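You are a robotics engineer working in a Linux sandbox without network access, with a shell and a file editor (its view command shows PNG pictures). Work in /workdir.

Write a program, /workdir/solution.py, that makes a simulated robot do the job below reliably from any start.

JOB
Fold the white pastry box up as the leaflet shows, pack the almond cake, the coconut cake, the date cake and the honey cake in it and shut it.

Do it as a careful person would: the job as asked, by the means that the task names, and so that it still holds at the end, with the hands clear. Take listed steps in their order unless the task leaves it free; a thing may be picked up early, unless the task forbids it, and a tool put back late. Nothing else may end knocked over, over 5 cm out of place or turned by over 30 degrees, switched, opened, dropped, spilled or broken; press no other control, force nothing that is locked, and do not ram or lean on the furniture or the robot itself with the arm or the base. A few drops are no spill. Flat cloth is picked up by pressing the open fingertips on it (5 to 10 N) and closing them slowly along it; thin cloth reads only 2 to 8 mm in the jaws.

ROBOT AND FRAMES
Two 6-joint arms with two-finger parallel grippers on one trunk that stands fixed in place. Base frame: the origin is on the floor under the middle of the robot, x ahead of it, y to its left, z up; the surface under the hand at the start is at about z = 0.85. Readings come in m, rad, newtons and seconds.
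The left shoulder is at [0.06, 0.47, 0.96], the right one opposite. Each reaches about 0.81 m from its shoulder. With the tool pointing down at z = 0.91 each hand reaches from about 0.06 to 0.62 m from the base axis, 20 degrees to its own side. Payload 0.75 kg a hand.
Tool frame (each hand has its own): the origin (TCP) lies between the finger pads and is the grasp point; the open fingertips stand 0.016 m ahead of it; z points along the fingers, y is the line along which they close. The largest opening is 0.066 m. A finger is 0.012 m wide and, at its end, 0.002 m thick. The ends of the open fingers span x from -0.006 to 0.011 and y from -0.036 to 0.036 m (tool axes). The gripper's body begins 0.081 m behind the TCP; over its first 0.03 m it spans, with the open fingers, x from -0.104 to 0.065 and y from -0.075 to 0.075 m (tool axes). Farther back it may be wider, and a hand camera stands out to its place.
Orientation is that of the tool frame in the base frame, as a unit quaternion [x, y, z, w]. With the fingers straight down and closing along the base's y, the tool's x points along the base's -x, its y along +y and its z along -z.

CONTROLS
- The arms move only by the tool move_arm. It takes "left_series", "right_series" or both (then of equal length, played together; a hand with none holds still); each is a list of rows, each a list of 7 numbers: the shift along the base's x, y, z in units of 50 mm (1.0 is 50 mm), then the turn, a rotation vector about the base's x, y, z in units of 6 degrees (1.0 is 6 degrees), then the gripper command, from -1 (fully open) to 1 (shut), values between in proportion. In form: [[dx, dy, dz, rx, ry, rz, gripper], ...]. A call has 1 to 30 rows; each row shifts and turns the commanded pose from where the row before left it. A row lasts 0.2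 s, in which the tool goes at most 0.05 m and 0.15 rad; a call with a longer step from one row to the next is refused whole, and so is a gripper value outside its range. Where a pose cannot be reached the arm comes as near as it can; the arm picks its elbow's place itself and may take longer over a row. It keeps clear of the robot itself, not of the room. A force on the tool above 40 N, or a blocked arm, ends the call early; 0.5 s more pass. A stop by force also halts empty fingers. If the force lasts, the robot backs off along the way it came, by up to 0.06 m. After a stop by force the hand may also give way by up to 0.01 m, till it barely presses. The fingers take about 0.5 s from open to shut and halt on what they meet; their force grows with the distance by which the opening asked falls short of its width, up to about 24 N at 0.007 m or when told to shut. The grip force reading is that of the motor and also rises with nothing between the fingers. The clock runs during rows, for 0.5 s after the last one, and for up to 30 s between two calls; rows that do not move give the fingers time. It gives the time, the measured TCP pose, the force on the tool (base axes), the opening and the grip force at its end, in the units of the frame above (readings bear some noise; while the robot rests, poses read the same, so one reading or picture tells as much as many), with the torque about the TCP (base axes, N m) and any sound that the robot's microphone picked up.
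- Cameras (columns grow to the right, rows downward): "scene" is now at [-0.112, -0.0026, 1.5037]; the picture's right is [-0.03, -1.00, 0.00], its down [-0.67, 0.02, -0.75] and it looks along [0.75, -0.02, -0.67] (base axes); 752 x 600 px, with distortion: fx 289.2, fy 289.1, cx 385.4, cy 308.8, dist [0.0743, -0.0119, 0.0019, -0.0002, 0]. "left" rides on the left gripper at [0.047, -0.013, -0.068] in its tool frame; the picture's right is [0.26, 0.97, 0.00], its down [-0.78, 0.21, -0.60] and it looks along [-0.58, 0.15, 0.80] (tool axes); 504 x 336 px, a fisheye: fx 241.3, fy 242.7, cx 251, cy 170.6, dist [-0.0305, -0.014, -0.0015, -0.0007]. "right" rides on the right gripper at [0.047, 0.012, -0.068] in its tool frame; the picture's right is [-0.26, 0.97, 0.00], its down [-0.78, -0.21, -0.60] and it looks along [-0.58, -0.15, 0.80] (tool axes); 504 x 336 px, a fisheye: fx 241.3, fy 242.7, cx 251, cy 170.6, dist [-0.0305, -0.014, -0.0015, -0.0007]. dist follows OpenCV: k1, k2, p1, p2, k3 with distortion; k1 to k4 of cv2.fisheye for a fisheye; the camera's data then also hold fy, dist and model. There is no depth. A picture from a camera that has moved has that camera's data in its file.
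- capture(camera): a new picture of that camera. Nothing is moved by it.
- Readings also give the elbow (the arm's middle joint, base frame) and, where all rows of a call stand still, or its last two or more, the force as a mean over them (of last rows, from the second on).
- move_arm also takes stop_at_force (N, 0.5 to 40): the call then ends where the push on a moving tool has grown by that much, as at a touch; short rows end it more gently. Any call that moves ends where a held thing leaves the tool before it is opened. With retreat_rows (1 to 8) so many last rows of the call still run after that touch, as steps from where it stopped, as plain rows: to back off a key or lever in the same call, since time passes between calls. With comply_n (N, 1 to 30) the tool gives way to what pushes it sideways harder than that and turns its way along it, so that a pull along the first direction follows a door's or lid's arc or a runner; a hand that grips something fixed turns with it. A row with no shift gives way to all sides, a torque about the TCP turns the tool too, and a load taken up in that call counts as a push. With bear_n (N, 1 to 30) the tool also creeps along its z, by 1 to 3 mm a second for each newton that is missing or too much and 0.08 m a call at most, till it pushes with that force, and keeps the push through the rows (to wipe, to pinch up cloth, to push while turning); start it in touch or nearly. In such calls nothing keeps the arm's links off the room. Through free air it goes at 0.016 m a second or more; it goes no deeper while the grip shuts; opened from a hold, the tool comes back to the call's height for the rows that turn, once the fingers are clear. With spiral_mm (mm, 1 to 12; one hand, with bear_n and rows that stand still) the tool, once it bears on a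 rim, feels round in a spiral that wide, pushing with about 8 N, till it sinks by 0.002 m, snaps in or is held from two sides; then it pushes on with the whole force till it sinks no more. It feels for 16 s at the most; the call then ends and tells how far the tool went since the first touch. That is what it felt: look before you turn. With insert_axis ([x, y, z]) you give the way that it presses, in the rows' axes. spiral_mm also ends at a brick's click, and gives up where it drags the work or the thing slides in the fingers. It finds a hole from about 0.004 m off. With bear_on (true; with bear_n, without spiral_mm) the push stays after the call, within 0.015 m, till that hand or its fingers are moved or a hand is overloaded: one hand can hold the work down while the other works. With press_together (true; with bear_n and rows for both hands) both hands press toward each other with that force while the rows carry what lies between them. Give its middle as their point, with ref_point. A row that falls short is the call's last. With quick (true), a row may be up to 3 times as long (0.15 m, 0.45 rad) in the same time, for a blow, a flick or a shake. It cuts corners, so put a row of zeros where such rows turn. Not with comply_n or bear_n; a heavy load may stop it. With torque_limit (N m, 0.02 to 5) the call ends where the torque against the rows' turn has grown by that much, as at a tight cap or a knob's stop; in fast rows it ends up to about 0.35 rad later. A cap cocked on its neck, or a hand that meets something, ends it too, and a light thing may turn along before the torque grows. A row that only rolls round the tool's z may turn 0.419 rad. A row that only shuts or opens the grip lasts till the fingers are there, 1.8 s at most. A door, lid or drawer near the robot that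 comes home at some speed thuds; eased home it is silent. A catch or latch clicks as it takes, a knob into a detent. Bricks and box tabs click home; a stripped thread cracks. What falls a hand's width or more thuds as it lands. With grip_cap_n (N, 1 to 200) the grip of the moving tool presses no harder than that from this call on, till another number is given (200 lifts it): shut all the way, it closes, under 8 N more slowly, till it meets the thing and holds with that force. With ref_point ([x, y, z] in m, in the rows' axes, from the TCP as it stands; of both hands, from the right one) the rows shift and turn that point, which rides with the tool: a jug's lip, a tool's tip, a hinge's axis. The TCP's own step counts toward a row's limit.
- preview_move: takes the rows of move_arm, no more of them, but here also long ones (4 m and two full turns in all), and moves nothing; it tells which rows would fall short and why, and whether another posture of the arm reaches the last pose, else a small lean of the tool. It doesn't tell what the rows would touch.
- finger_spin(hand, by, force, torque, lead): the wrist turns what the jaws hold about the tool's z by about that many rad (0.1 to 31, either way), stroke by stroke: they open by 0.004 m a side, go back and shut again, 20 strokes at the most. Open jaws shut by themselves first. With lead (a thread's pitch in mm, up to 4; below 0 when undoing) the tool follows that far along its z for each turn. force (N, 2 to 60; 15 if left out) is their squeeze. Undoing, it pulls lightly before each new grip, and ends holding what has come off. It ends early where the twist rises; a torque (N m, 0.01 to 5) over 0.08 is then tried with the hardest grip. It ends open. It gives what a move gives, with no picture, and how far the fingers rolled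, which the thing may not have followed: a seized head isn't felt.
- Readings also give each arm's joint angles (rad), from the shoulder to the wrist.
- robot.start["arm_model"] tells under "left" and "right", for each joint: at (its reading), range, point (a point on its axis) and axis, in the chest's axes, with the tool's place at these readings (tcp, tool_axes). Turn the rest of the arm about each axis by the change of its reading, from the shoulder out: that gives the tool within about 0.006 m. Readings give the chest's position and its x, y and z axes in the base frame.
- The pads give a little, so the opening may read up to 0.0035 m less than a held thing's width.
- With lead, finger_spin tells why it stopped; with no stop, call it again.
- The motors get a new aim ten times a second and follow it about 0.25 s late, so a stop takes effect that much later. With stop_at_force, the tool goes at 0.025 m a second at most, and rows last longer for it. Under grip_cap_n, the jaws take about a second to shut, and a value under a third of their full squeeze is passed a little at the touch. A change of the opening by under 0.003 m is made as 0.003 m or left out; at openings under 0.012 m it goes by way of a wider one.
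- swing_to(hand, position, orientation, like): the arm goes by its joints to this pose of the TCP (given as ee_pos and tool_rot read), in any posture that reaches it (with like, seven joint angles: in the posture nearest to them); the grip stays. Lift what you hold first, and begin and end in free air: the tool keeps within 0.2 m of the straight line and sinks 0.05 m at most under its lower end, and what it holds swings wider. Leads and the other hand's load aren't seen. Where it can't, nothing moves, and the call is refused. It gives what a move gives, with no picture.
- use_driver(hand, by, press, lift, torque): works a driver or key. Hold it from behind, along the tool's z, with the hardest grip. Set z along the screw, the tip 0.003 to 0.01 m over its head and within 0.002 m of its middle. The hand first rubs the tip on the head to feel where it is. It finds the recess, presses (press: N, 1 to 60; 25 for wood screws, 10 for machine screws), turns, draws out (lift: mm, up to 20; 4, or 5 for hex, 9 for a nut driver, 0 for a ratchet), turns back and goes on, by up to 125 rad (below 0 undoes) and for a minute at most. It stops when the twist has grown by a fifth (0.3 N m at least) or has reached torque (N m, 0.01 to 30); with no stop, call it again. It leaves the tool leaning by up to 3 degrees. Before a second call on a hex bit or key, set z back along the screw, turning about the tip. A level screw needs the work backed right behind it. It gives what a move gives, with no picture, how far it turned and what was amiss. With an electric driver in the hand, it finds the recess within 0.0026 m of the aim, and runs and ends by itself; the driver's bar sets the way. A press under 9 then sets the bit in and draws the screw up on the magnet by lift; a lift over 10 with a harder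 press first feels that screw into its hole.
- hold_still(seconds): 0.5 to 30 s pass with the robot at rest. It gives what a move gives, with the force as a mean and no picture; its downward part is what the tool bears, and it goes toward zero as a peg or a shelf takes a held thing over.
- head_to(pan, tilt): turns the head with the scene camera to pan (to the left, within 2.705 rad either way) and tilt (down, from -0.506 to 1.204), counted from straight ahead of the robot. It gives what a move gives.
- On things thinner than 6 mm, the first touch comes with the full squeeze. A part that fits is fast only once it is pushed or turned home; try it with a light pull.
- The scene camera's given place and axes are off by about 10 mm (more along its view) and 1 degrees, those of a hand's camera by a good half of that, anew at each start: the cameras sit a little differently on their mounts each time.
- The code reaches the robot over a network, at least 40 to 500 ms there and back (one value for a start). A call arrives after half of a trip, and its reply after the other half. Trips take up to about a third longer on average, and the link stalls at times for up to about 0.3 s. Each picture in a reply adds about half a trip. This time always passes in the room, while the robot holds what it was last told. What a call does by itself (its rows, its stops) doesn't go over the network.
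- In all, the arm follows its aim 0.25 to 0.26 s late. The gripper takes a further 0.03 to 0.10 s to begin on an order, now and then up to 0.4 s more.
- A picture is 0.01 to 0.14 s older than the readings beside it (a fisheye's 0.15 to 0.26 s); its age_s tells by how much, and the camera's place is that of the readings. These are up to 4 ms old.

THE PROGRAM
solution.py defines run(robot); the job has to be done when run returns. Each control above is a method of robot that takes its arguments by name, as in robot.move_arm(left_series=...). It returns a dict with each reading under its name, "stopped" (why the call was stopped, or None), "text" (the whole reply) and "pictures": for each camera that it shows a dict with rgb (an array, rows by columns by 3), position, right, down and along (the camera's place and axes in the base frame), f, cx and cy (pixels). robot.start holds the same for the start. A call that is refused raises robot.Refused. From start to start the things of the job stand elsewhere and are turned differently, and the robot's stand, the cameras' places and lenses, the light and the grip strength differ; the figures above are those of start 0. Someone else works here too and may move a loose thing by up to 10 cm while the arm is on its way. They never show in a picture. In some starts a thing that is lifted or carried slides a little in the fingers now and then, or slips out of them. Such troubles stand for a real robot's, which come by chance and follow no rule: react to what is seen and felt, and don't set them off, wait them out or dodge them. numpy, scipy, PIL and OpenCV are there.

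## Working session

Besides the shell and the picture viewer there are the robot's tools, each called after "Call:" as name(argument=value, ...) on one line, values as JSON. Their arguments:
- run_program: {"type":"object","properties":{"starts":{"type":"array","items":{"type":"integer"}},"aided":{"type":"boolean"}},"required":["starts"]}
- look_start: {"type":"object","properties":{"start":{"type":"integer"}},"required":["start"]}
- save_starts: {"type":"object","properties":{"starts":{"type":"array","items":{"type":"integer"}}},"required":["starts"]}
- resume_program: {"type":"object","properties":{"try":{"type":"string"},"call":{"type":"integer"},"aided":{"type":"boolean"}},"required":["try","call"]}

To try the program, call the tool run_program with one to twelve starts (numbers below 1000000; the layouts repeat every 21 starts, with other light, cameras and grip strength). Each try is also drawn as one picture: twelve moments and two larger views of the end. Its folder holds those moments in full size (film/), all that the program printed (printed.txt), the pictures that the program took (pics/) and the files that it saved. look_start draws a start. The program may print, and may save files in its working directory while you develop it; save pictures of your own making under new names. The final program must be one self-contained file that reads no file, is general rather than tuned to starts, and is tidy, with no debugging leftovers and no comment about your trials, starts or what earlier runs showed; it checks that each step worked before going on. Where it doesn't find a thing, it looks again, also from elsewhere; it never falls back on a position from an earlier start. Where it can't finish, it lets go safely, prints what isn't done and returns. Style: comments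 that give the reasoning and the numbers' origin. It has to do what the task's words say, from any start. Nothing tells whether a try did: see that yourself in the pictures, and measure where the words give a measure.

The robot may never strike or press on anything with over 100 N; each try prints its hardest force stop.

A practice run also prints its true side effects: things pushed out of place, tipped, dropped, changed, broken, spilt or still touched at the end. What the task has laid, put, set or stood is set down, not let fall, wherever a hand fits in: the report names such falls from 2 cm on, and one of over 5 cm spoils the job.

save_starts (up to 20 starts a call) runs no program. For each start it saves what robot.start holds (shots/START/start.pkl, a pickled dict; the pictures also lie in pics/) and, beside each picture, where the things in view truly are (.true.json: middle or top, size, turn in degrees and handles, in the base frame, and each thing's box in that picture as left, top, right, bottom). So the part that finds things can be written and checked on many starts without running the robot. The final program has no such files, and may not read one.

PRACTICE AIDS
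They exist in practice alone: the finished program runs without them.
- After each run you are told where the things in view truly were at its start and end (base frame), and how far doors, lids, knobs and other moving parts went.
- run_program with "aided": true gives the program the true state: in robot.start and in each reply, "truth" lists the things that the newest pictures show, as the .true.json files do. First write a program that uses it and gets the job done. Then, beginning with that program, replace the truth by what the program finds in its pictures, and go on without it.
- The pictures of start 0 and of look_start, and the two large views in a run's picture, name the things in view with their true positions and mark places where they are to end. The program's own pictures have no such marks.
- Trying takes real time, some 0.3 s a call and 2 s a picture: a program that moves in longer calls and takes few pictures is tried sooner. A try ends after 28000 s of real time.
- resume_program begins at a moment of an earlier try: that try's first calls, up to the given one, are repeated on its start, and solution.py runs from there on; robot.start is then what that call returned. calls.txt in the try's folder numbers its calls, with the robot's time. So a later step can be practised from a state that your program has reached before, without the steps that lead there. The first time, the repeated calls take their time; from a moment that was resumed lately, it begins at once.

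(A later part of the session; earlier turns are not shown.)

```bash
cd /workdir; cat dev/dbg.py dev/fake.py dev/clear.py dev/mk.sh dev/pics.py dev/lib.py; echo ------; cat dev/x9.py dev/x10.py dev/x11.py
```

```text
import pickle, os
LOG = []
OUT = open('out.txt', 'w')
def things(reply):
    return {t["name"].replace("white pastry box ", ""): t for t in reply.get("truth", [])}
def brief(reply):
    t = things(reply)
    b = t.get("white pastry box")
    s = f"box {round(b['centre'][0] * 1000)},{round(b['centre'][1] * 1000)},{b['yaw']:.0f}" + (f" tilt {b['tilt']} " if b['tilt'] else " ") if b else ""
    return s + " ".join(f"{''.join(w[0] for w in n.split()) if ' ' in n else n}={v['now']:.0f}" for n, v in sorted(t.items()) if "now" in v and abs(v["now"]) > 1.4)
class Spy:
    def __init__(self, robot):
        self.robot, self.start, self.n, self.Refused = robot, robot.start, 0, robot.Refused
    def __getattr__(self, name):
        def call(**kw):
            r = getattr(self.robot, name)(**kw)
            self.n += 1
            LOG.append((self.n, name, kw, {k: v for k, v in r.items()}))
            return r
        return call
def vec(v, n=1): return ",".join(f"{x:.{n}f}" for x in v)
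def say(H, what, h=None):
    s = f"[{H.robot.n} t={H.reply['time']:.0f}] {what}"
    if h:
        B = inverse(H.belief.box())
        s += f" tip {vec(apply(B, H.tip(h)) * 1000)}"
        s += f" off {vec((apply(B, H.tip(h)) - apply(B @ H.aim(h), TIP)) * 1000)}"
        s += f" F {vec(B[:3, :3] @ H.force(h), 0)} op {H.opening(h) * 1000:.1f} gf {H.reply[h + '_finger_force']}"
    extra = [l for l in H.reply["text"].split("\n") if not l.startswith(("left_", "right_", "time", "chest", "head", "left j", "right j", "taken", "stops so far"))]
    print(s, brief(LOG[-1][3] if LOG else H.reply), [e[:70] for e in extra] if any(extra) else "", flush=True, file=OUT)
def flatten(o):
    if type(o).__module__ not in ("builtins", "numpy") and type(o).__name__ in globals() and hasattr(o, "__dict__"):
        return ("OBJ", type(o).__name__, {k: flatten(v) for k, v in o.__dict__.items() if k != "robot"})
    if type(o) is dict: return {k: flatten(v) for k, v in o.items()}
    if type(o) is list: return [flatten(v) for v in o]
    return o
def inflate(o):
    if type(o) is tuple and len(o) == 3 and isinstance(o[0], str) and o[0] == "OBJ":
        c = globals()[o[1]]; x = c.__new__(c); x.__dict__.update({k: inflate(v) for k, v in o[2].items()}); return x
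    if type(o) is dict: return {k: inflate(v) for k, v in o.items()}
    if type(o) is list: return [inflate(v) for v in o]
    return o
def save(H, name, extra=None):
    pickle.dump((H.robot.n, flatten(H), flatten(extra)), open(f"{name}.pkl", "wb"))
    print("checkpoint", name, "call", H.robot.n)
def restore(robot, path):
    n, H, extra = pickle.load(open(path, "rb"))
    H = inflate(H); H.robot = robot; robot.n = n
    for h in HANDS: H.arm[h].belief, H.arm[h].chain = H.belief, H.belief.chain[h]
    if type(robot.robot).__name__ == 'Fake': robot.robot.cmd = {h: H.arm[h].sent for h in HANDS}
    return H, inflate(extra)
def dump():
    pickle.dump([(n, a, k, {x: y for x, y in r.items() if x != "pictures"}) for n, a, k, r in LOG], open("log.pkl", "wb"))
def note(*a): print(*a, file=OUT, flush=True)
def start_number():
    return int(os.environ.get("START") or os.getcwd().split("start")[-1].split("_")[0])
def run(robot):
    robot = Spy(robot)
    pickle.dump({k: v for k, v in robot.start.items() if k != "pictures"}, open("start.pkl", "wb"))
    try: work(robot)
    finally: dump()

if os.getcwd() == "/tmp":
    import sys; sys.path.insert(0, "/workdir/dev"); import clear
    _move = Hands.move
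    def move(self, goals, stride=0.038, swing=0.12, **k):
        tr = {h: [Step(self.aim(h), self.arm[h].gap)] + (self.arm[h].line(goals[h], stride, swing) if h in goals else []) for h in HANDS}
        n = max(map(len, tr.values())); pick = lambda h, i: tr[h][min(i, len(tr[h]) - 1)]
        d, i = min((clear.between(pick("left", i).T, pick("left", i).gap, pick("right", i).T, pick("right", i).gap), i) for i in range(1, n))
        if d[0] < 0.022: print(f"call {self.robot.n + 1} line {sys._getframe(2).f_lineno} {sys._getframe(1).f_code.co_name}/{sys._getframe(2).f_code.co_name}: row {i}/{n - 1} hands {d[0] * 1000:.0f} mm L {d[1]} R {d[2]}")
        return _move(self, goals, stride, swing, **k)
    Hands.move = move
"""Dry run: an ideal robot without physics, to catch crashes, reach errors and hands that meet.
usage: [START=k] [FROM=runs/dir:call] [SET='left side=73,...'] [BOX=x,y,yaw] fake.py [layout]"""
import sys,runpy,pickle,json,copy,os,numpy as np
from scipy.spatial.transform import Rotation as Rot
sys.path.insert(0,'/workdir/dev'); import clear
class Fake:
    class Refused(Exception): pass
    def __init__(s,n):
        s.start=pickle.load(open(f'/workdir/shots/{n}/start.pkl','rb')); s.start['truth']=json.load(open(f'/workdir/shots/{n}/pics/000_scene.true.json'))['things']
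        s.first=s.start; s.n=0
        s.g=runpy.run_path('/workdir/solution.py'); s.ch={h:s.g['Chain'](s.start['arm_model'][h],np.array(s.start['chest position'])) for h in('left','right')}
        if os.environ.get('FROM'):
            d,c=os.environ['FROM'].split(':'); log=pickle.load(open(f'/workdir/{d}/log.pkl','rb')); r=dict(s.start); s.n=int(c)
            for k,a,kw,x in log:
                if k<=int(c): r.update(x)
            s.start=r
        s.r=dict(s.start); s.cmd={}
        for h in s.ch:
            q=np.array(s.r[h+'_joint angles'])[[0,1,3,4,5,6]]; s.cmd[h]=s.ch[h].forward(q+s.ch[h].sag(q))[0]
            s.r[h+'_ft_force']=s.r[h+'_mean force']=[0,0,20]
    def move_arm(s,**kw):
        s.r=dict(s.r); s.n+=1; tracks={}; lim={}
        for h in('left','right'):
            rows=kw.get(h+'_series') or []
            assert len(rows)<=30
            p=s.cmd[h][:3,3]; R=Rot.from_matrix(s.cmd[h][:3,:3]); q=np.array(s.r[h+'_joint angles'])[[0,1,3,4,5,6]]
            tracks[h]=[(s.g['read_pose'](s.r,h),s.r[h+'_opening'])]
            if not rows: continue
            m=9; q5=9; jump=0
            for r in rows:
                assert np.linalg.norm(r[:3])<=1 and np.linalg.norm(r[3:6])*np.radians(6)<=.15 and -1<=r[6]<=1,r
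                p=p+np.array(r[:3])*.05; R=Rot.from_rotvec(np.radians(6)*np.array(r[3:6]))*R; q0=q; s.cmd[h]=s.g['pose'](R.as_matrix(),p); q,e=s.ch[h].solve(s.cmd[h],q); q=q-s.ch[h].sag(q); T=s.ch[h].forward(q)[0]
                tracks[h].append((T,(1-r[6])*.033)); m=min(m,np.abs(q[:,None]-s.ch[h].range).min()); q5=min(q5,abs(q[4])); jump=max(jump,np.abs(q-q0).max())
            lim[h]=(m,q5,jump)
            s.r[h+'_ee_pos']=list(T[:3,3]); s.r[h+'_tool_rot']=list(Rot.from_matrix(T[:3,:3]).as_quat()); s.r[h+'_joint angles']=list(np.insert(q,2,0)); s.r[h+'_opening']=(1-rows[-1][6])*.033; n=len(rows)
        warn=''.join(f' {h} limit {np.degrees(m):.0f} q5 {np.degrees(q5):.0f} jump {np.degrees(j):.0f}' for h,(m,q5,j) in lim.items() if m<.1 or q5<.2 or j>.45)
        if warn: print('call',s.n,warn)
        s.r['truth']=copy.deepcopy(s.r['truth'])
        for t in s.r['truth']:
            if os.environ.get('BOX') and s.r['time']>8 and t['name']=='white pastry box': x,y,a=map(float,os.environ['BOX'].split(',')); t['centre']=[x,y,.851]; t['yaw']=a
            for item in filter(None,os.environ.get('SET','').split(',')):
                k,v=item.split('=')
                if t['name'].endswith(k) and 'now' in t: t['now']=float(v)
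        s.r['time']+=n*.2+.8; s.r['text']=''
        return s.r
    def capture(s,camera):
        r=dict(s.r); p=dict(s.first['pictures'][camera]); s.n+=1
        if camera!='scene':
            g=s.g; C=g['read_pose'](r,camera)@g['inverse'](g['read_pose'](s.first,camera))@g['given_pose'](p); p['position']=C[:3,3]; p['right'],p['down'],p['along']=C[:3,:3].T
        p['rgb']=p['rgb']*0+128
        return {'pictures':{camera:p},'text':'','stopped':None,'truth':r['truth']}
    def hold_still(s,seconds): s.n+=1; s.r['time']+=seconds; return s.r
    def preview_move(s,**k): s.n+=1; return s.r
    def head_to(s,**k): s.n+=1; return s.r
if __name__=='__main__':
    os.chdir('/tmp'); sys.path.insert(0,'/workdir'); 
    f=Fake(int(sys.argv[1]) if len(sys.argv)>1 else 0); runpy.run_path('/workdir/solution.py')['run'](f); print('end: call',f.n,'time',round(f.r['time']))
"""Design-time clearance model of the hands."""
import numpy as np
from scipy.spatial import cKDTree
def loft(sections, step=0.005):
    pts=[]
    for (z0,*a),(z1,*b) in zip(sections,sections[1:]):
        for t in np.linspace(0,1,max(2,int(abs(z1-z0)/step)+1)):
            x0,x1,y0,y1=np.array(a)*(1-t)+np.array(b)*t; z=z0+(z1-z0)*t
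            xs=np.linspace(x0,x1,max(2,int((x1-x0)/step)+1)); ys=np.linspace(y0,y1,max(2,int((y1-y0)/step)+1))
            for i,x in enumerate(xs):
                for j,y in enumerate(ys):
                    if t in(0,1) or i in(0,len(xs)-1) or j in(0,len(ys)-1): pts.append((x,y,z))
    return np.array(pts)
def block(x0,x1,y,z0,z1): return loft([(z0,x0,x1,-y,y),(z1,x0,x1,-y,y)],0.008)
FINGER=loft([(0.016,-0.001,0.0086,-0.0004,0.0019),(-0.03,-0.017,0.018,0.004,0.0213),(-0.081,-0.025,0.025,0.004,0.04)],0.004)
PARTS=[('bar',block(-0.037,0.037,0.075,-0.108,-0.081)),('eye',block(0.035,0.065,0.024,-0.095,-0.068)),('d405',block(-0.104,-0.06,0.022,-0.15,-0.103)),('mount',block(-0.06,-0.02,0.02,-0.165,-0.115)),('motor',block(-0.028,0.028,0.028,-0.25,-0.108))]
BODY=np.vstack([p for n,p in PARTS]); LABEL=['finger']*(2*len(FINGER))+sum([[n]*len(p) for n,p in PARTS],[])
def cloud(T,gap):
    f=FINGER+(0,gap/2,0)
    return np.vstack([f,f*(1,-1,1),BODY])@T[:3,:3].T+T[:3,3]
def between(A,ga,B,gb):
    d,i=cKDTree(cloud(A,ga)).query(cloud(B,gb),distance_upper_bound=0.08); j=d.argmin()
    return (d[j],LABEL[i[j]],LABEL[j]) if d[j]<1 else (1,'','')
#!/bin/bash
cd /workdir; cat dev/p[0-4]_*.py dev/dbg.py "$@" > solution.py; python3 -m py_compile solution.py; date
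import sys,glob,cv2,numpy as np
# usage: pics.py cols scale run:idx[,idx][:x0,y0,x1,y1] ...   (idx = k-th picture taken by the program, or a file stem)
cols,scale=int(sys.argv[1]),float(sys.argv[2]); ims=[]
for a in sys.argv[3:]:
    p=a.split(':'); d=glob.glob(f'/workdir/runs/{p[0]}')[0]
    fs=[f for f in sorted(glob.glob(d+'/pics/*.png')) if '/000_' not in f]
    for i in p[1].split(','):
        if i[0]=='f': f=sorted(glob.glob(d+'/film/*.png'))[int(i[1:])]
        else: f=fs[int(i)] if i.lstrip('-').isdigit() else f'{d}/pics/{i}.png'
        im=cv2.imread(f)
        if len(p)>2: x0,y0,x1,y1=map(int,p[2].split(',')); im=im[y0:y1,x0:x1]
        im=cv2.resize(im,None,fx=scale,fy=scale,interpolation=cv2.INTER_CUBIC)
        cv2.putText(im,p[0][-7:]+' '+i+' '+f.split('/')[-1][:-4],(4,14),0,0.5,(0,255,0),1); ims.append(im)
h=max(i.shape[0] for i in ims); w=max(i.shape[1] for i in ims)
ims=[cv2.copyMakeBorder(i,0,h-i.shape[0],0,w-i.shape[1],0) for i in ims]
while len(ims)%cols: ims.append(ims[0]*0)
cv2.imwrite('/workdir/v/a.png',np.vstack([np.hstack(ims[i:i+cols]) for i in range(0,len(ims),cols)]))
import glob,json,pickle
for f in sorted(glob.glob('/workdir/dev/p[0-9]*_*.py')):
    exec(compile(open(f).read(),f,'exec'))
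np.set_printoptions(precision=2,suppress=True,linewidth=200)
def load(path):
    p=json.load(open(path.replace('.png','.json')))
    p['rgb']=cv2.imread(path)[:,:,::-1].copy()
    return p
def draw(pic,camera,angles,scale=2,match=None):
    ph=Photo(pic); idx,px,n,J=ph.marks(camera,angles)
    im=cv2.resize(pic['rgb'][:,:,::-1],None,fx=scale,fy=scale,interpolation=cv2.INTER_CUBIC)
    for i,p in zip(idx,px): cv2.circle(im,tuple(int(round(v)) for v in (p+0.5)*scale-0.5),1,(0,0,255) if MARK_KIND[i]==CUT else (255,0,0),-1)
    return im
def sheet(ims,cols,name='/workdir/v/a.png'):
    h=max(i.shape[0] for i in ims); w=max(i.shape[1] for i in ims)
    ims=[cv2.copyMakeBorder(i,0,h-i.shape[0],0,w-i.shape[1],0) for i in ims]
    while len(ims)%cols: ims.append(ims[0]*0)
    cv2.imwrite(name,np.vstack([np.hstack(ims[i:i+cols]) for i in range(0,len(ims),cols)]))
def true_box(things):
    t={th['name']:th for th in things}; b=t['white pastry box']
    return pose(turn(Z*b['yaw']*DEG),[b['centre'][0],b['centre'][1],TABLE])
------


def tray(s, H, variant):
    b, at = s.b, s.at
    s.drag((0.385, 0.125))
    H.move({L: [at((-0.13, -0.02, 0.04), tilted(10, 0), -X)], R: [at((0.08, 0, 0.06), tilted(-30, 0), -X)]}, rest=2); see(H, L); see(H, R)
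    N = (17, 19, 15, 17)[variant % 4]
    s.hold(R, (0.02, 0.0, 0.004), tilted(-30, 5), 26, side=(-5, 0, 0))
    for k in range(2):
        s.fold(L, "left side", (-HALF_U, 0), -X, WALL, 136, N + 3 * k, 1, split=variant == 0); s.expect(left_side=73)
        if s.deg("left side") > 20: break
    else: return
    H.move({R: [up(H.aim(R), 0.04), Step(at((0.14, -0.02, 0.04), tilted(-15, 0), -X), 0.04)], L: [at((-0.09, 0.0, 0.08), tilted(20, 0), -X)]}, rest=2); cheat(H); see(H, R)
    s.hold(L, (-0.02, 0.0, 0.0035), tilted(18, 0), 26, side=(5, 0, 0))
    for k in range(2):
        s.fold(R, "right side", (HALF_U, 0), X, WALL, 136, N - 2 + 3 * k, -1); s.expect(right_side=73)
        if s.deg("right side") > 20: break
    else: return
    s.ear(R, "right", "front", end_tilt=15); s.expect(right_front_ear=91)
    s.ear(R, "right", "back", end_tilt=20); s.expect(right_back_ear=91)
    H.move({R: [Step(at((0.10, 0.03, 0.09), tilted(-25, 0), -X), 0.0)], L: [up(H.aim(L), 0.06), at((-0.11, 0.06, 0.09), tilted(25, 0), -X)]})
    s.hold(R, (0.04, 0.038, 0.0035), tilted(-33, -3), 20)
    s.ear(L, "left", "back"); s.expect(left_back_ear=91)
    s.ear(L, "left", "front"); s.expect(left_front_ear=91)
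    H.move({L: [Step(at((-0.01, -0.15, 0.05), tilted(0, 10), Y), 0.04)], **s.firm}, rest=2); cheat(H); see(H, L, loud=True)
    save(H, "ears")
    s.fold(L, "inner", (-0.008, -0.1249), -Y, 0.0471, 172, (14, 18, 10, 14)[variant % 4], -1, split=True, last=10); s.expect(top=46, inner=46)
    if s.deg("top") + s.deg("inner") < 50: return
    s.roll(L, tilt=(38, 38, 38, 30)[variant % 4])
    pinch = H.aim(L)
    H.go(L, Step(pinch, 0.035), up(pinch, 0.06), rest=2, free=False); s.expect(front=90, top=90, inner=90, left_side=90, right_side=90); see(H, L, loud=True); H.photo("scene")
    save(H, "tray")
    return s.deg("inner") > 70 and s.deg("front") > 75


def reversal(s, H):
    b, at = s.b, s.at
    s.drag((0.385, 0.125))
    H.move({L: [at((-0.13, -0.02, 0.04), tilted(10, 0), -X)], R: [at((0.08, 0, 0.06), tilted(-30, 0), -X)]}, rest=2); see(H, L); see(H, R)
    s.hold(R, (0.02, 0.0, 0.004), tilted(-30, 5), 26, side=(-5, 0, 0))
    s.fold(L, "left side", (-HALF_U, 0), -X, WALL, 95, 18, 1)
    pad = s.padder((-HALF_U, 0), -X, 1)
    def sweep(angles, **k): H.go(L, *[pad(0.034, a, 35) for a in angles], free=False, **k)
    H.go(L, pad(0.06, 30, 35), pad(0.04, 30, 35), free=False)
    for dwell in (0, 0, 15):
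        sweep((40, 60, 80, 100, 105), rest=2); say(H, "at peak", L)
        if dwell: H.note(H.robot.hold_still(seconds=dwell)); say(H, "dwelt", L)
        sweep((100,), rest=2); say(H, "100", L)
        if dwell:
            for a in (85, 70, 55): sweep((a,), rest=2); say(H, f"{a}", L)
        sweep((80, 60, 40, 30), rest=2); say(H, "rest", L)
    for a in (60, 75, 90): sweep((a,), rest=2); say(H, f"{a}", L)
    sweep((110, 125, 143), rest=1); say(H, "peak"); H.go(L, pad(0.05, 110, 35), pad(0.07, 90, 35), free=False); say(H, "rest")
    for low in (35, 3):
        rod = lambda a, r=0.036: Step(at((-HALF_U - r * cs(a)[0] + 0.003 * cs(a)[1], 0, 0.003 + r * cs(a)[1]), tilted(14, 0), -X), 0.0)
        H.go(L, rod(110, 0.07), rod(110), *[rod(a) for a in np.linspace(90, low, 6)], rest=2, free=False); say(H, "opened", L)
        H.go(L, *[rod(a) for a in np.linspace(low, 110, 5)], rod(110, 0.07), free=False); say(H, "rest")


def lid(s, H, variant):
    b, at = s.b, s.at
    wing, tuck = ((172, 172), (140, 172), (120, 172), (172, 150), (140, 150), (120, 130), (155, 140))[variant]
    def carry(goal):
        T = at((-0.01, -0.073, 0.02), -Z, Y)
        H.move({L: [H.aim(L), H.aim(L), Step(up(T, 0.04), 0.035), T, Step(T, 0.0)], R: [pose(p=s.F((0.03, 0, 0.06))) @ H.aim(R), at((0.2, 0.1, 0.1), tilted(-30, 0), -X)]}, rest=2, free=False)
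        G = pose(turn(goal[2] * DEG * Z), (goal[0], goal[1], TABLE)) @ inverse(b.box()) @ T
        H.go(L, up(T, 0.004), up(G, 0.004), G, G, Step(G, 0.035), Step(G, 0.035), up(G, 0.06), free=False)
        b.x[b.BOX] = goal[0], goal[1], goal[2] * DEG; cheat(H); say(H, "carried", L)
    carry((0.265, 0.12, -88))
    H.move({R: [Step(at((0.13, 0.18, 0.04), tilted(-15, 15), -X), 0.04)], L: [at((-0.05, 0.1, 0.09), tilted(15, 0), -X)]}, rest=2); see(H, R, loud=True); see(H, L)
    s.hold(L, (-0.02, 0.19, 0.0035), tilted(18, 0), 26, side=(5, 0, 0))
    for k in range(2):
        s.fold(R, "right wing", (LID_U, 0.19), X, 0.0374, wing, 15 + 3 * k, -1, lean=15); s.expect(right_wing=80)
        if s.deg("right wing") > 20: break
    else: return
    H.move({L: [up(H.aim(L), 0.03), Step(at((-0.12, 0.18, 0.04), tilted(10, 0), -X), 0.04)]}, rest=2); cheat(H); see(H, L)
    s.hold(R, (0.02, 0.185, 0.004), tilted(-27, 20), 26, side=(-5, 0, 0))
    for k in range(2):
        s.fold(L, "left wing", (-LID_U, 0.2), -X, 0.0374, wing, 17 + 3 * k, 1); s.expect(left_wing=80)
        if s.deg("left wing") > 20: break
    else: return
    H.go(L, Step(at((-0.04, 0.29, 0.07), tilted(20, -10), Y), 0.04), rest=2); cheat(H); see(H, L)
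    for k in range(2):
        s.fold(L, "tuck", (-0.035, TUCK_V), Y, 0.037, tuck, 17 + 3 * k, 1, lean=-25, end_tilt=10); s.expect(tuck=80)
        if s.deg("tuck") > 20: break
    else: return
    H.move({R: [up(H.aim(R), 0.07), at((0.06, 0.03, 0.08), tilted(-27, 0), -X)], L: [Step(at((-0.083, 0.2, 0.08), -Z, -X), 0.04)]}, rest=2); cheat(H); see(H, L, loud=True); H.photo("scene")
    save(H, "flaps")
    s.hold(R, (0.04, 0.02, 0.0035), tilted(-25, 0), 15)
    pin = apply(panel_poses(b.angles())["left wing"], (-LID_U - 0.02, 0.2, 0))
    def raised(a, gap=0.0):
        M = about(np.array([0, HALF_V, CARD / 2]), X, a * DEG)
        return Step(at(apply(M, pin), tilted(0, 0.6 * a), -X), gap)
    H.go(L, raised(0, 0.04), raised(0), raised(0), raised(0), *map(raised, range(10, 91, 10)), rest=1, free=False); say(H, "raised", L)
    H.go(L, *map(raised, range(80, 44, -10)), raised(47, 0.04), raised(47, 0.04), pose(p=s.F((0, -0.04, 0.06))) @ raised(47).T, free=False); s.expect(back=47); say(H, "lid rests")
    save(H, "open")
    def hook(back, lid, gap=OPEN, along=0.122, tilt=0, push=(0, 0, 0), off=0.0):
        q = b.angles(); q[FLAPS.index("back")], q[FLAPS.index("lid")] = back * DEG, lid * DEG
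        P = panel_poses(q)["lid"]; p = apply(P, (-0.02, LID_V + along, -0.0025 - off))
        edge = apply(P, (-0.02, TUCK_V, -0.0025 - off)); p[1] = max(p[1], edge[1])
        g = np.array([0, *cs(tilt)])
        return Step(at(p - g * gap / 2, np.cross(g, X) + 0.15 * X, g), gap, s.F(push))
    G = at((0.05, -0.073, 0.022), tilted(-35, 0), -Y)
    a0, l0 = s.deg("back"), s.deg("lid")
    H.move({R: [up(H.aim(R), 0.06), Step(up(G, 0.05), 0.035), G, Step(G, 0.0)], L: [Step(up(hook(a0, l0, off=0.012).T, 0.05), OPEN), hook(a0, l0, off=0.012)]}, rest=2, free=False); say(H, "hooked", L)
    H.go(L, *[hook(a, l0) for a in np.linspace(a0, 90, 5)], *[hook(90, a) for a in (15, 30, 45)], free=False, rest=1); say(H, "half", L)
    B = at((0.06, HALF_V + 0.016, 0.02), tilted(-30, -10), -X)
    H.go(R, Step(G, 0.035), Step(G, 0.035), pose(p=s.F((0.02, 0, 0.033))) @ G, pose(p=s.F((0.12, 0, 0.04))) @ G, Step(pose(p=s.F((0.09, 0, 0.03))) @ B, 0.0), B, free=False); cheat(H); say(H, "behind", R)
    H.go(L, hook(90, 58, tilt=15), hook(90, 70, tilt=35), free=False, rest=1); say(H, "nearly", L); H.photo("scene"); H.photo(L)
    H.go(L, hook(90, 72, tilt=38, gap=0.045), hook(90, 72, tilt=40, gap=0.034), free=False, rest=2); say(H, "tuck in", L); H.photo("scene")
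    H.go(L, hook(90, 79, tilt=38, gap=0.034), free=False, rest=1); say(H, "entered", L)
    H.go(L, hook(90, 79, tilt=15, gap=0.05), hook(90, 84, tilt=0, gap=0.03), hook(90, 90, tilt=0, gap=0.03, push=-8 * Z), free=False, rest=2); say(H, "shut", L)
    H.move({L: [up(H.aim(L), 0.02), up(H.aim(L), 0.1)], R: [pose(p=s.F((0.05, 0.03, 0.05))) @ B]}, rest=5); say(H, "let go"); H.photo("scene"); H.photo(L)
    H.note(H.robot.hold_still(seconds=3)); say(H, "later")


def work(robot):
    H = Hands(robot); variant = start_number() // 21
    s = Lab(H); s.begin(robot)
    if variant == 7: return reversal(s, H)
    if tray(s, H, variant): lid(s, H, variant)

def work(robot):
    H, _ = restore(robot, "/workdir/runs/015_start0/ears.pkl"); s = Lab(H); b, at = s.b, s.at
    P = panel_poses(b.angles())["left side"]
    grip = hand_at(apply(P, (-HALF_U - 0.022, 0.0, 0)), P[:3, :3] @ X, P[:3, :3] @ -Z)
    H.move({R: [pose(p=s.F((0.02, 0, 0.06))) @ H.aim(R), at((0.12, 0.02, 0.09), tilted(-30, 0), -X)], L: [up(H.aim(L), 0.04)]})
    s.carry(L, grip, (0.412, 0.13, -92))
    s.hold(R, (0.04, 0.02, 0.0035), tilted(-33, 0), 22, other=[Step(at((-0.01, -0.15, 0.08), tilted(0, 10), Y), 0.04)])
    if not precrease(s, L, away={R: [pose(p=s.F((0.02, 0, 0.04))) @ H.aim(R), at((0.16, 0.05, 0.09), tilted(-33, 0), -X)]}): return
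    s.hold(R, (0.04, 0.03, 0.0035), tilted(-33, 0), 18)
    roll(s, L)
    pinch = H.aim(L); H.photo("scene"); H.photo(R)
    H.go(L, Step(pinch, 0.035), Step(pinch, 0.035), up(pinch, 0.06), rest=2, free=False); s.expect(front=90, top=90, inner=90, left_side=90, right_side=90); see(H, L, loud=True); H.photo("scene")
    save(H, "tray")

def work(robot):
    H = Hands(robot); variant = start_number() // 21
    s = Lab(H); s.begin(robot); b, at = s.b, s.at
    s.drag((0.385, 0.125), 1)
    H.move({L: [at((-0.13, -0.02, 0.04), tilted(10, 0), -X)], R: [at((0.08, 0, 0.06), tilted(-30, 0), -X)]}, rest=2); see(H, L); see(H, R)
    s.hold(R, (0.025, 0.0, 0.004), tilted(-30, 5), 26, side=(-5, 0, 0))
    for k in range(2):
        s.fold(L, "left side", (-HALF_U, 0), -X, WALL, 130, 18 + 3 * k, 1); s.expect(left_side=73)
        if s.deg("left side") > 20: break
    else: return
    pad = s.padder((-HALF_U, 0), -X, 1)
    def step(a, N, tilt=20):
        ca, sa = cs(a)
        return pad(0.035, a, tilt, 0.02, push=N * (Z * ca + X * sa))
    H.go(L, pad(0.06, 55, 35, 0.028), pad(0.036, 55, 35, 0.028), pad(0.035, 80, 35, 0.028), pad(0.035, 105, 35, 0.025), step(125, 4), step(136, 5), free=False); say(H, "136", L)
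    for a, N in ((145, 6), (153, 8), (161, 10), (168, 12), (172, 16)):
        if H.go(L, step(a, N), free=False): break
        say(H, f"{a}", L)
        if a == 161: H.photo("scene")
    H.go(L, step(150, 0), step(125, 0), pad(0.04, 100, 35, 0.028), pad(0.07, 80, 35, 0.028), free=False, rest=2); say(H, "rest"); H.photo(L)
```

View /workdir/start0/pics/000_scene.png

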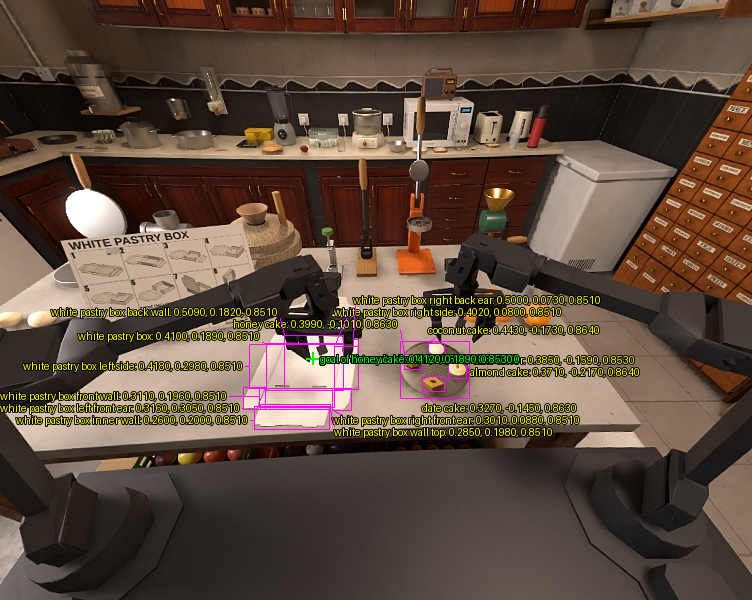

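```bash
cd /workdir; ls runs | tail -40; cat runs/019_start0/out.txt; ls v
```

```text
007_start0
008_start0
008_start5
009_start0
009_start21
009_start42
009_start63
009_start84
010_start0
010_start21
010_start42
010_start63
010_start84
011_start0
011_start21
011_start42
011_start63
011_start84
012_start0
012_start21
012_start42
012_start63
012_start84
013_start0
013_start21
013_start42
013_start63
014_start21
015_start0
015_start105
015_start126
015_start147
015_start21
015_start42
015_start63
015_start84
016_start0
017_start0
018_start0
019_start0
[4 t=7] dragged box 391,128,-95  
[8 t=13] hold 35 tip 27.2,-1.3,1.0 off 2.2,-1.3,-3.0 F -9,5,19 op 0.0 gf 19.0 box 391,128,-95  
[10 t=19] left side peak tip -55.9,-1.0,36.3 off -0.9,-1.0,-0.1 F -6,-2,2 op 28.7 gf 1.7 box 391,126,-95 ls=123 
[11 t=20] rest box 391,126,-95 ls=61 
[12 t=22] 136 tip -55.9,1.4,31.0 off -2.5,1.4,0.5 F -6,-4,2 op 20.5 gf 0.9 box 391,126,-95 ls=130 
[13 t=23] 145 tip -53.1,1.3,29.0 off -3.5,1.3,2.5 F -7,-3,5 op 20.5 gf 1.8 box 391,126,-95 ls=135 
[14 t=24] 153 tip -51.4,1.0,27.0 off -4.5,1.0,4.5 F -9,-4,11 op 20.2 gf 1.2 box 391,126,-95 lbe=-9 lfe=-9 ls=140 
[15 t=25] 161 tip -49.6,1.4,24.5 off -4.9,1.4,6.4 F -7,-2,16 op 20.2 gf 1.2 box 391,126,-95 lbe=-21 lfe=-21 ls=145 
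[18 t=28] 168 tip -47.2,1.3,20.5 off -3.9,1.3,6.4 F -5,-3,17 op 19.5 gf 0.0 box 391,126,-95 lbe=-50 lfe=-50 ls=153 
[19 t=29] 172 tip -45.8,1.4,17.1 off -3.1,1.4,5.4 F -4,-1,17 op 19.1 gf 0.1 box 391,126,-95 lbe=-74 lfe=-74 ls=160 
[20 t=31] rest box 391,126,-95 lbe=-36 lfe=-36 ls=88 
a.png
b.png
leaf.png
m0.png
m12.png
m18.png
m6.png
top13.png
top3.png
top4.png
top8.png
```

View /workdir/v/leaf.png

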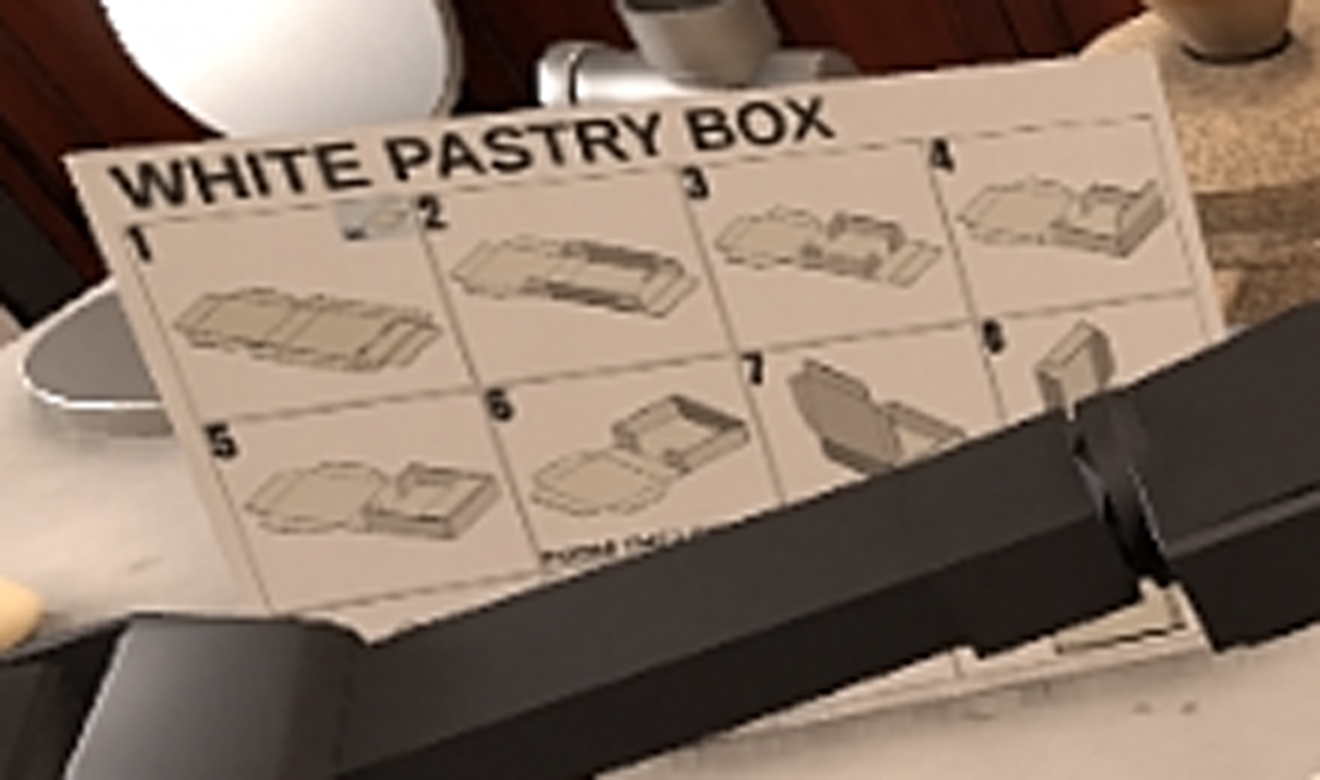

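```bash
cd /workdir; cat runs/015_start0/out.txt; cat runs/018_start0/out.txt; cat runs/017_start0/out.txt; python3 dev/pics.py 2 1 019_start0:0,1,2,3
```

```text
[4 t=7] dragged box 393,133,-96  
[8 t=12] hold 35 tip 23.5,-3.0,0.8 off 3.5,-3.0,-3.2 F 7,-4,19 op 0.0 gf 19.2 box 393,133,-96  
[10 t=16] 30 tip -106.3,-2.0,23.2 off 0.7,-2.0,-3.2 F -14,1,-3 op 43.4 gf 7.3 box 393,133,-96 ls=26 
[11 t=18] 70 tip -91.4,-1.3,46.4 off -8.8,-1.3,6.4 F -9,-4,10 op 38.9 gf 3.2 box 393,132,-96 ls=60 
[12 t=20] left side peak tip -49.2,-1.5,34.8 off 3.2,-1.5,0.7 F -6,-5,5 op 27.3 gf 0.4 box 393,132,-96 lbe=-2 lfe=-2 ls=135 
[13 t=22] rest box 393,132,-96 ls=70 
[16 t=27] hold 25 tip -20.9,-6.3,2.1 off -0.9,-6.3,-1.4 F -3,-4,27 op 0.0 gf 18.0 box 392,131,-96 ls=70 
[18 t=33] right side peak tip 48.7,-5.9,31.0 off -3.6,-5.9,-3.1 F 7,-4,-1 op 28.4 gf 0.1 box 395,133,-95 ls=70 rs=5 
[19 t=34] rest box 395,132,-95 ls=70 rs=5 
[21 t=41] right side peak tip 53.4,-0.1,32.9 off 1.0,-0.1,-1.3 F 10,-4,2 op 28.4 gf 1.5 box 396,132,-95 ls=70 rs=133 
[22 t=42] rest box 396,132,-95 ls=70 rs=69 
[23 t=47] squeezed tip 92.0,-49.1,24.3 off -1.1,-6.0,-0.3 F 14,-8,3 op 6.1 gf 24.2 box 396,132,-95 ls=70 rfe=172 rs=76 
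[24 t=49] ear done box 396,132,-95 ls=70 rfe=91 rs=65 
[25 t=54] squeezed tip 95.3,48.6,21.2 off 0.4,5.5,-2.8 F -11,9,1 op 6.5 gf 24.0 box 396,131,-95 ls=70 rbe=172 rfe=91 rs=70 
[26 t=56] ear done box 396,131,-95 ls=70 rbe=91 rfe=91 rs=64 
[28 t=60] hold 24 tip 46.2,38.6,0.8 off 6.2,0.6,-2.7 F 2,1,17 op 0.0 gf 18.9 box 396,131,-95 ls=70 rbe=91 rfe=91 rs=64 
[29 t=64] squeezed tip -91.0,45.1,27.7 off 1.9,2.0,3.1 F 3,10,1 op 6.8 gf 24.1 box 395,132,-95 lbe=172 ls=76 rbe=91 rfe=91 rs=64 
[30 t=66] ear done box 395,132,-95 lbe=92 ls=65 rbe=91 rfe=91 rs=64 
[31 t=70] squeezed tip -91.5,-51.8,28.6 off 3.3,-8.7,4.6 F -8,-17,15 op 5.5 gf 24.2 box 396,132,-95 lbe=91 lfe=172 ls=77 rbe=91 rfe=91 rs=64 
[32 t=72] ear done box 396,132,-95 lbe=91 lfe=92 ls=64 rbe=91 rfe=91 rs=64 
[34 t=76] see left  match 0.67 est 395.9,132.2,-95.1  box 396,132,-95 lbe=91 lfe=91 ls=64 rbe=91 rfe=91 rs=64 
[36 t=81] 30 tip -18.3,-123.8,28.3 off -10.3,22.9,1.2 F -0,-1,-4 op 39.6 gf 0.0 box 396,132,-95 lbe=91 lfe=91 ls=64 rbe=91 rfe=91 rs=64 
[37 t=82] 70 tip -11.2,-115.3,42.7 off -3.2,6.1,1.1 F 5,3,-1 op 39.6 gf 0.0 box 396,132,-95 lbe=91 lfe=91 ls=64 rbe=91 rfe=91 rs=64 
[38 t=85] inner peak tip -12.5,-78.7,11.5 off -4.5,0.3,-4.8 F 1,0,3 op 27.3 gf 0.1 box 396,132,-95 lbe=91 lfe=91 ls=64 rbe=91 rfe=91 rs=64 
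[39 t=87] rest box 396,132,-95 lbe=91 lfe=91 ls=64 rbe=91 rfe=91 rs=64 
[37 t=87] carried tip -99.6,4.2,79.3 off -2.2,-0.0,-1.9 F -0,-0,-4 op 35.2 gf 0.1 box 406,129,-93 lbe=91 lfe=91 ls=63 rbe=91 rfe=91 rs=64 
[38 t=90] hold 32 tip 41.8,18.3,0.7 off 1.8,-1.7,-2.8 F -9,6,14 op 0.0 gf 18.9 box 406,129,-93 lbe=91 lfe=91 ls=63 rbe=91 rfe=91 rs=64 
[40 t=96] 40 tip -10.1,-124.3,65.0 off 1.9,-1.4,0.8 F 5,-0,-1 op 40.7 gf 0.9 box 406,128,-93 fw=31 iw=10 lbe=91 lfe=91 ls=63 rbe=91 rfe=91 rs=64 wt=11 
[41 t=98] forked tip -10.8,-122.9,43.3 off 1.2,-3.5,-0.9 F 1,-0,1 op 2.1 gf 23.5 box 406,128,-93 fw=37 iw=9 lbe=91 lfe=91 ls=63 rbe=91 rfe=91 rs=64 wt=9 
[42 t=102] bent tip -10.2,-119.6,17.8 off 1.8,3.9,4.4 F -1,-2,10 op 2.1 gf 23.8 box 406,126,-94 fw=7 iw=107 lfe=95 ls=64 rbe=91 rfe=91 rs=64 wt=10 
[43 t=105] let go tip -11.8,-153.4,72.3 off 0.9,-0.9,0.9 F -1,-1,-3 op 30.0 gf 0.0 box 405,131,-92 fw=11 iw=55 lfe=91 ls=63 rbe=91 rfe=91 rs=64 
[44 t=108] hold 24 tip 41.9,25.6,0.6 off 1.9,-4.4,-2.9 F -5,5,14 op 0.0 gf 18.6 box 405,131,-92 fw=11 iw=55 lbe=91 lfe=91 ls=63 rbe=91 rfe=91 rs=64 
[45 t=112] front up tip -11.7,-61.1,65.7 off 0.3,-1.7,-0.9 F -3,-6,-0 op 68.3 gf 0.1 box 405,131,-92 fw=86 iw=54 lbe=91 lfe=93 ls=63 rbe=91 rfe=92 rs=64 
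[46 t=114] 95 tip -12.8,-55.5,53.4 off -0.8,4.5,12.9 F -12,-13,18 op 36.5 gf 0.1 box 405,131,-92 fw=99 iw=59 lbe=91 lfe=121 ls=70 rbe=91 rfe=120 rs=71 wt=10 
[47 t=116] 130 tip -13.2,-49.6,56.6 off -1.2,16.1,29.6 F -13,-11,30 op 23.6 gf 0.0 box 405,131,-92 fw=99 iw=62 lbe=91 lfe=123 ls=71 rbe=91 rfe=123 rs=72 wt=11 
[48 t=117] 165 tip -12.9,-46.8,56.9 off -0.0,0.0,0.0 F 1,-1,4 op 16.8 gf 0.0 box 406,130,-92 fw=99 iw=67 lbe=91 lfe=124 ls=72 rbe=91 rfe=128 rs=72 wt=8 ['stopped in row 3 (left hand): the force on the tool passed its limit a']
[49 t=119] pinched tip -12.9,-38.3,53.6 off -0.9,34.7,40.6 F -3,10,34 op 0.0 gf 16.9 box 406,130,-92 fw=97 iw=75 lbe=91 lfe=126 ls=76 rbe=91 rfe=127 rs=75 wt=8 
[53 t=122] see left  match 0.80 est 396.0,128.0,-92.0  box 396,128,-92 fw=64 iw=60 lbe=91 lfe=91 ls=70 rbe=90 rfe=91 rs=70 wt=2 
[37 t=87] carried tip -101.7,2.6,79.3 off -2.3,-0.5,-2.0 F -0,-0,-4 op 35.2 gf 0.1 box 407,127,-93 lbe=91 lfe=91 ls=63 rbe=91 rfe=91 rs=64 
[38 t=90] hold 31 tip 41.1,18.6,0.8 off 1.1,-1.4,-2.7 F -6,5,15 op 0.0 gf 19.0 box 407,127,-93 lbe=91 lfe=91 ls=63 rbe=91 rfe=91 rs=64 
[40 t=94] 20 tip -13.3,-143.8,37.1 off -1.3,3.3,-1.0 F -2,-5,-4 op 41.7 gf 2.5 box 407,127,-93 fw=12 iw=8 lbe=91 lfe=91 ls=63 rbe=91 rfe=91 rs=64 wt=9 
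[41 t=96] 88 tip -12.1,-64.7,95.4 off -0.1,0.3,-1.9 F -3,-6,-1 op 40.7 gf 0.7 box 407,127,-93 fw=82 iw=6 lbe=91 lfe=91 ls=63 rbe=91 rfe=91 rs=64 wt=7 
[42 t=98] 55 tip -15.3,-27.2,81.8 off -3.3,2.1,2.6 F -7,-9,8 op 35.5 gf 0.1 box 407,127,-94 fw=105 iw=12 lbe=91 lfe=131 ls=62 rbe=91 rfe=135 rs=63 wt=16 
[43 t=99] 88 tip -14.3,-20.4,59.7 off -2.3,3.4,3.8 F -4,-3,6 op 29.1 gf 0.2 box 407,127,-94 fw=109 iw=13 lbe=91 lfe=146 ls=61 rbe=91 rfe=146 rs=61 wt=48 
[44 t=101] over tip -13.9,-33.6,52.2 off -1.9,3.5,3.3 F -3,-2,6 op 0.0 gf 19.1 box 407,126,-94 fw=109 iw=10 lbe=91 lfe=146 ls=60 rbe=91 rfe=146 rs=60 wt=50 
[45 t=103] straddle tip -13.9,-63.3,41.2 off -1.9,1.9,3.5 F 3,6,4 op 60.8 gf 1.7 box 407,126,-94 fw=108 iw=8 lbe=91 lfe=146 ls=59 rbe=91 rfe=146 rs=59 wt=53 
[46 t=105] 115 tip -13.9,-55.7,31.3 off -1.9,3.8,3.3 F -3,-3,7 op 38.3 gf 1.3 box 407,126,-94 fw=114 iw=8 lbe=91 lfe=166 ls=58 rbe=91 rfe=166 rs=58 wt=84 
[47 t=106] 160 tip -13.8,-55.8,28.9 off -1.8,13.2,12.9 F -5,1,12 op 21.2 gf 10.6 box 407,126,-94 fw=111 iw=3 lbe=91 lfe=170 ls=56 rbe=91 rfe=170 rs=56 wt=115 
[48 t=108] pinched tip -14.0,-62.9,32.1 off -2.0,10.1,17.1 F -3,3,15 op 14.7 gf 21.1 box 407,126,-94 fw=101 iw=-3 lbe=91 lfe=168 ls=56 rbe=91 rfe=168 rs=56 wt=134 
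[50 t=110] see left  match 0.76 est 407.0,126.0,-93.9  box 407,126,-94 fw=67 iw=2 lbe=91 lfe=98 ls=56 rbe=91 rfe=98 rs=56 wt=74 
```

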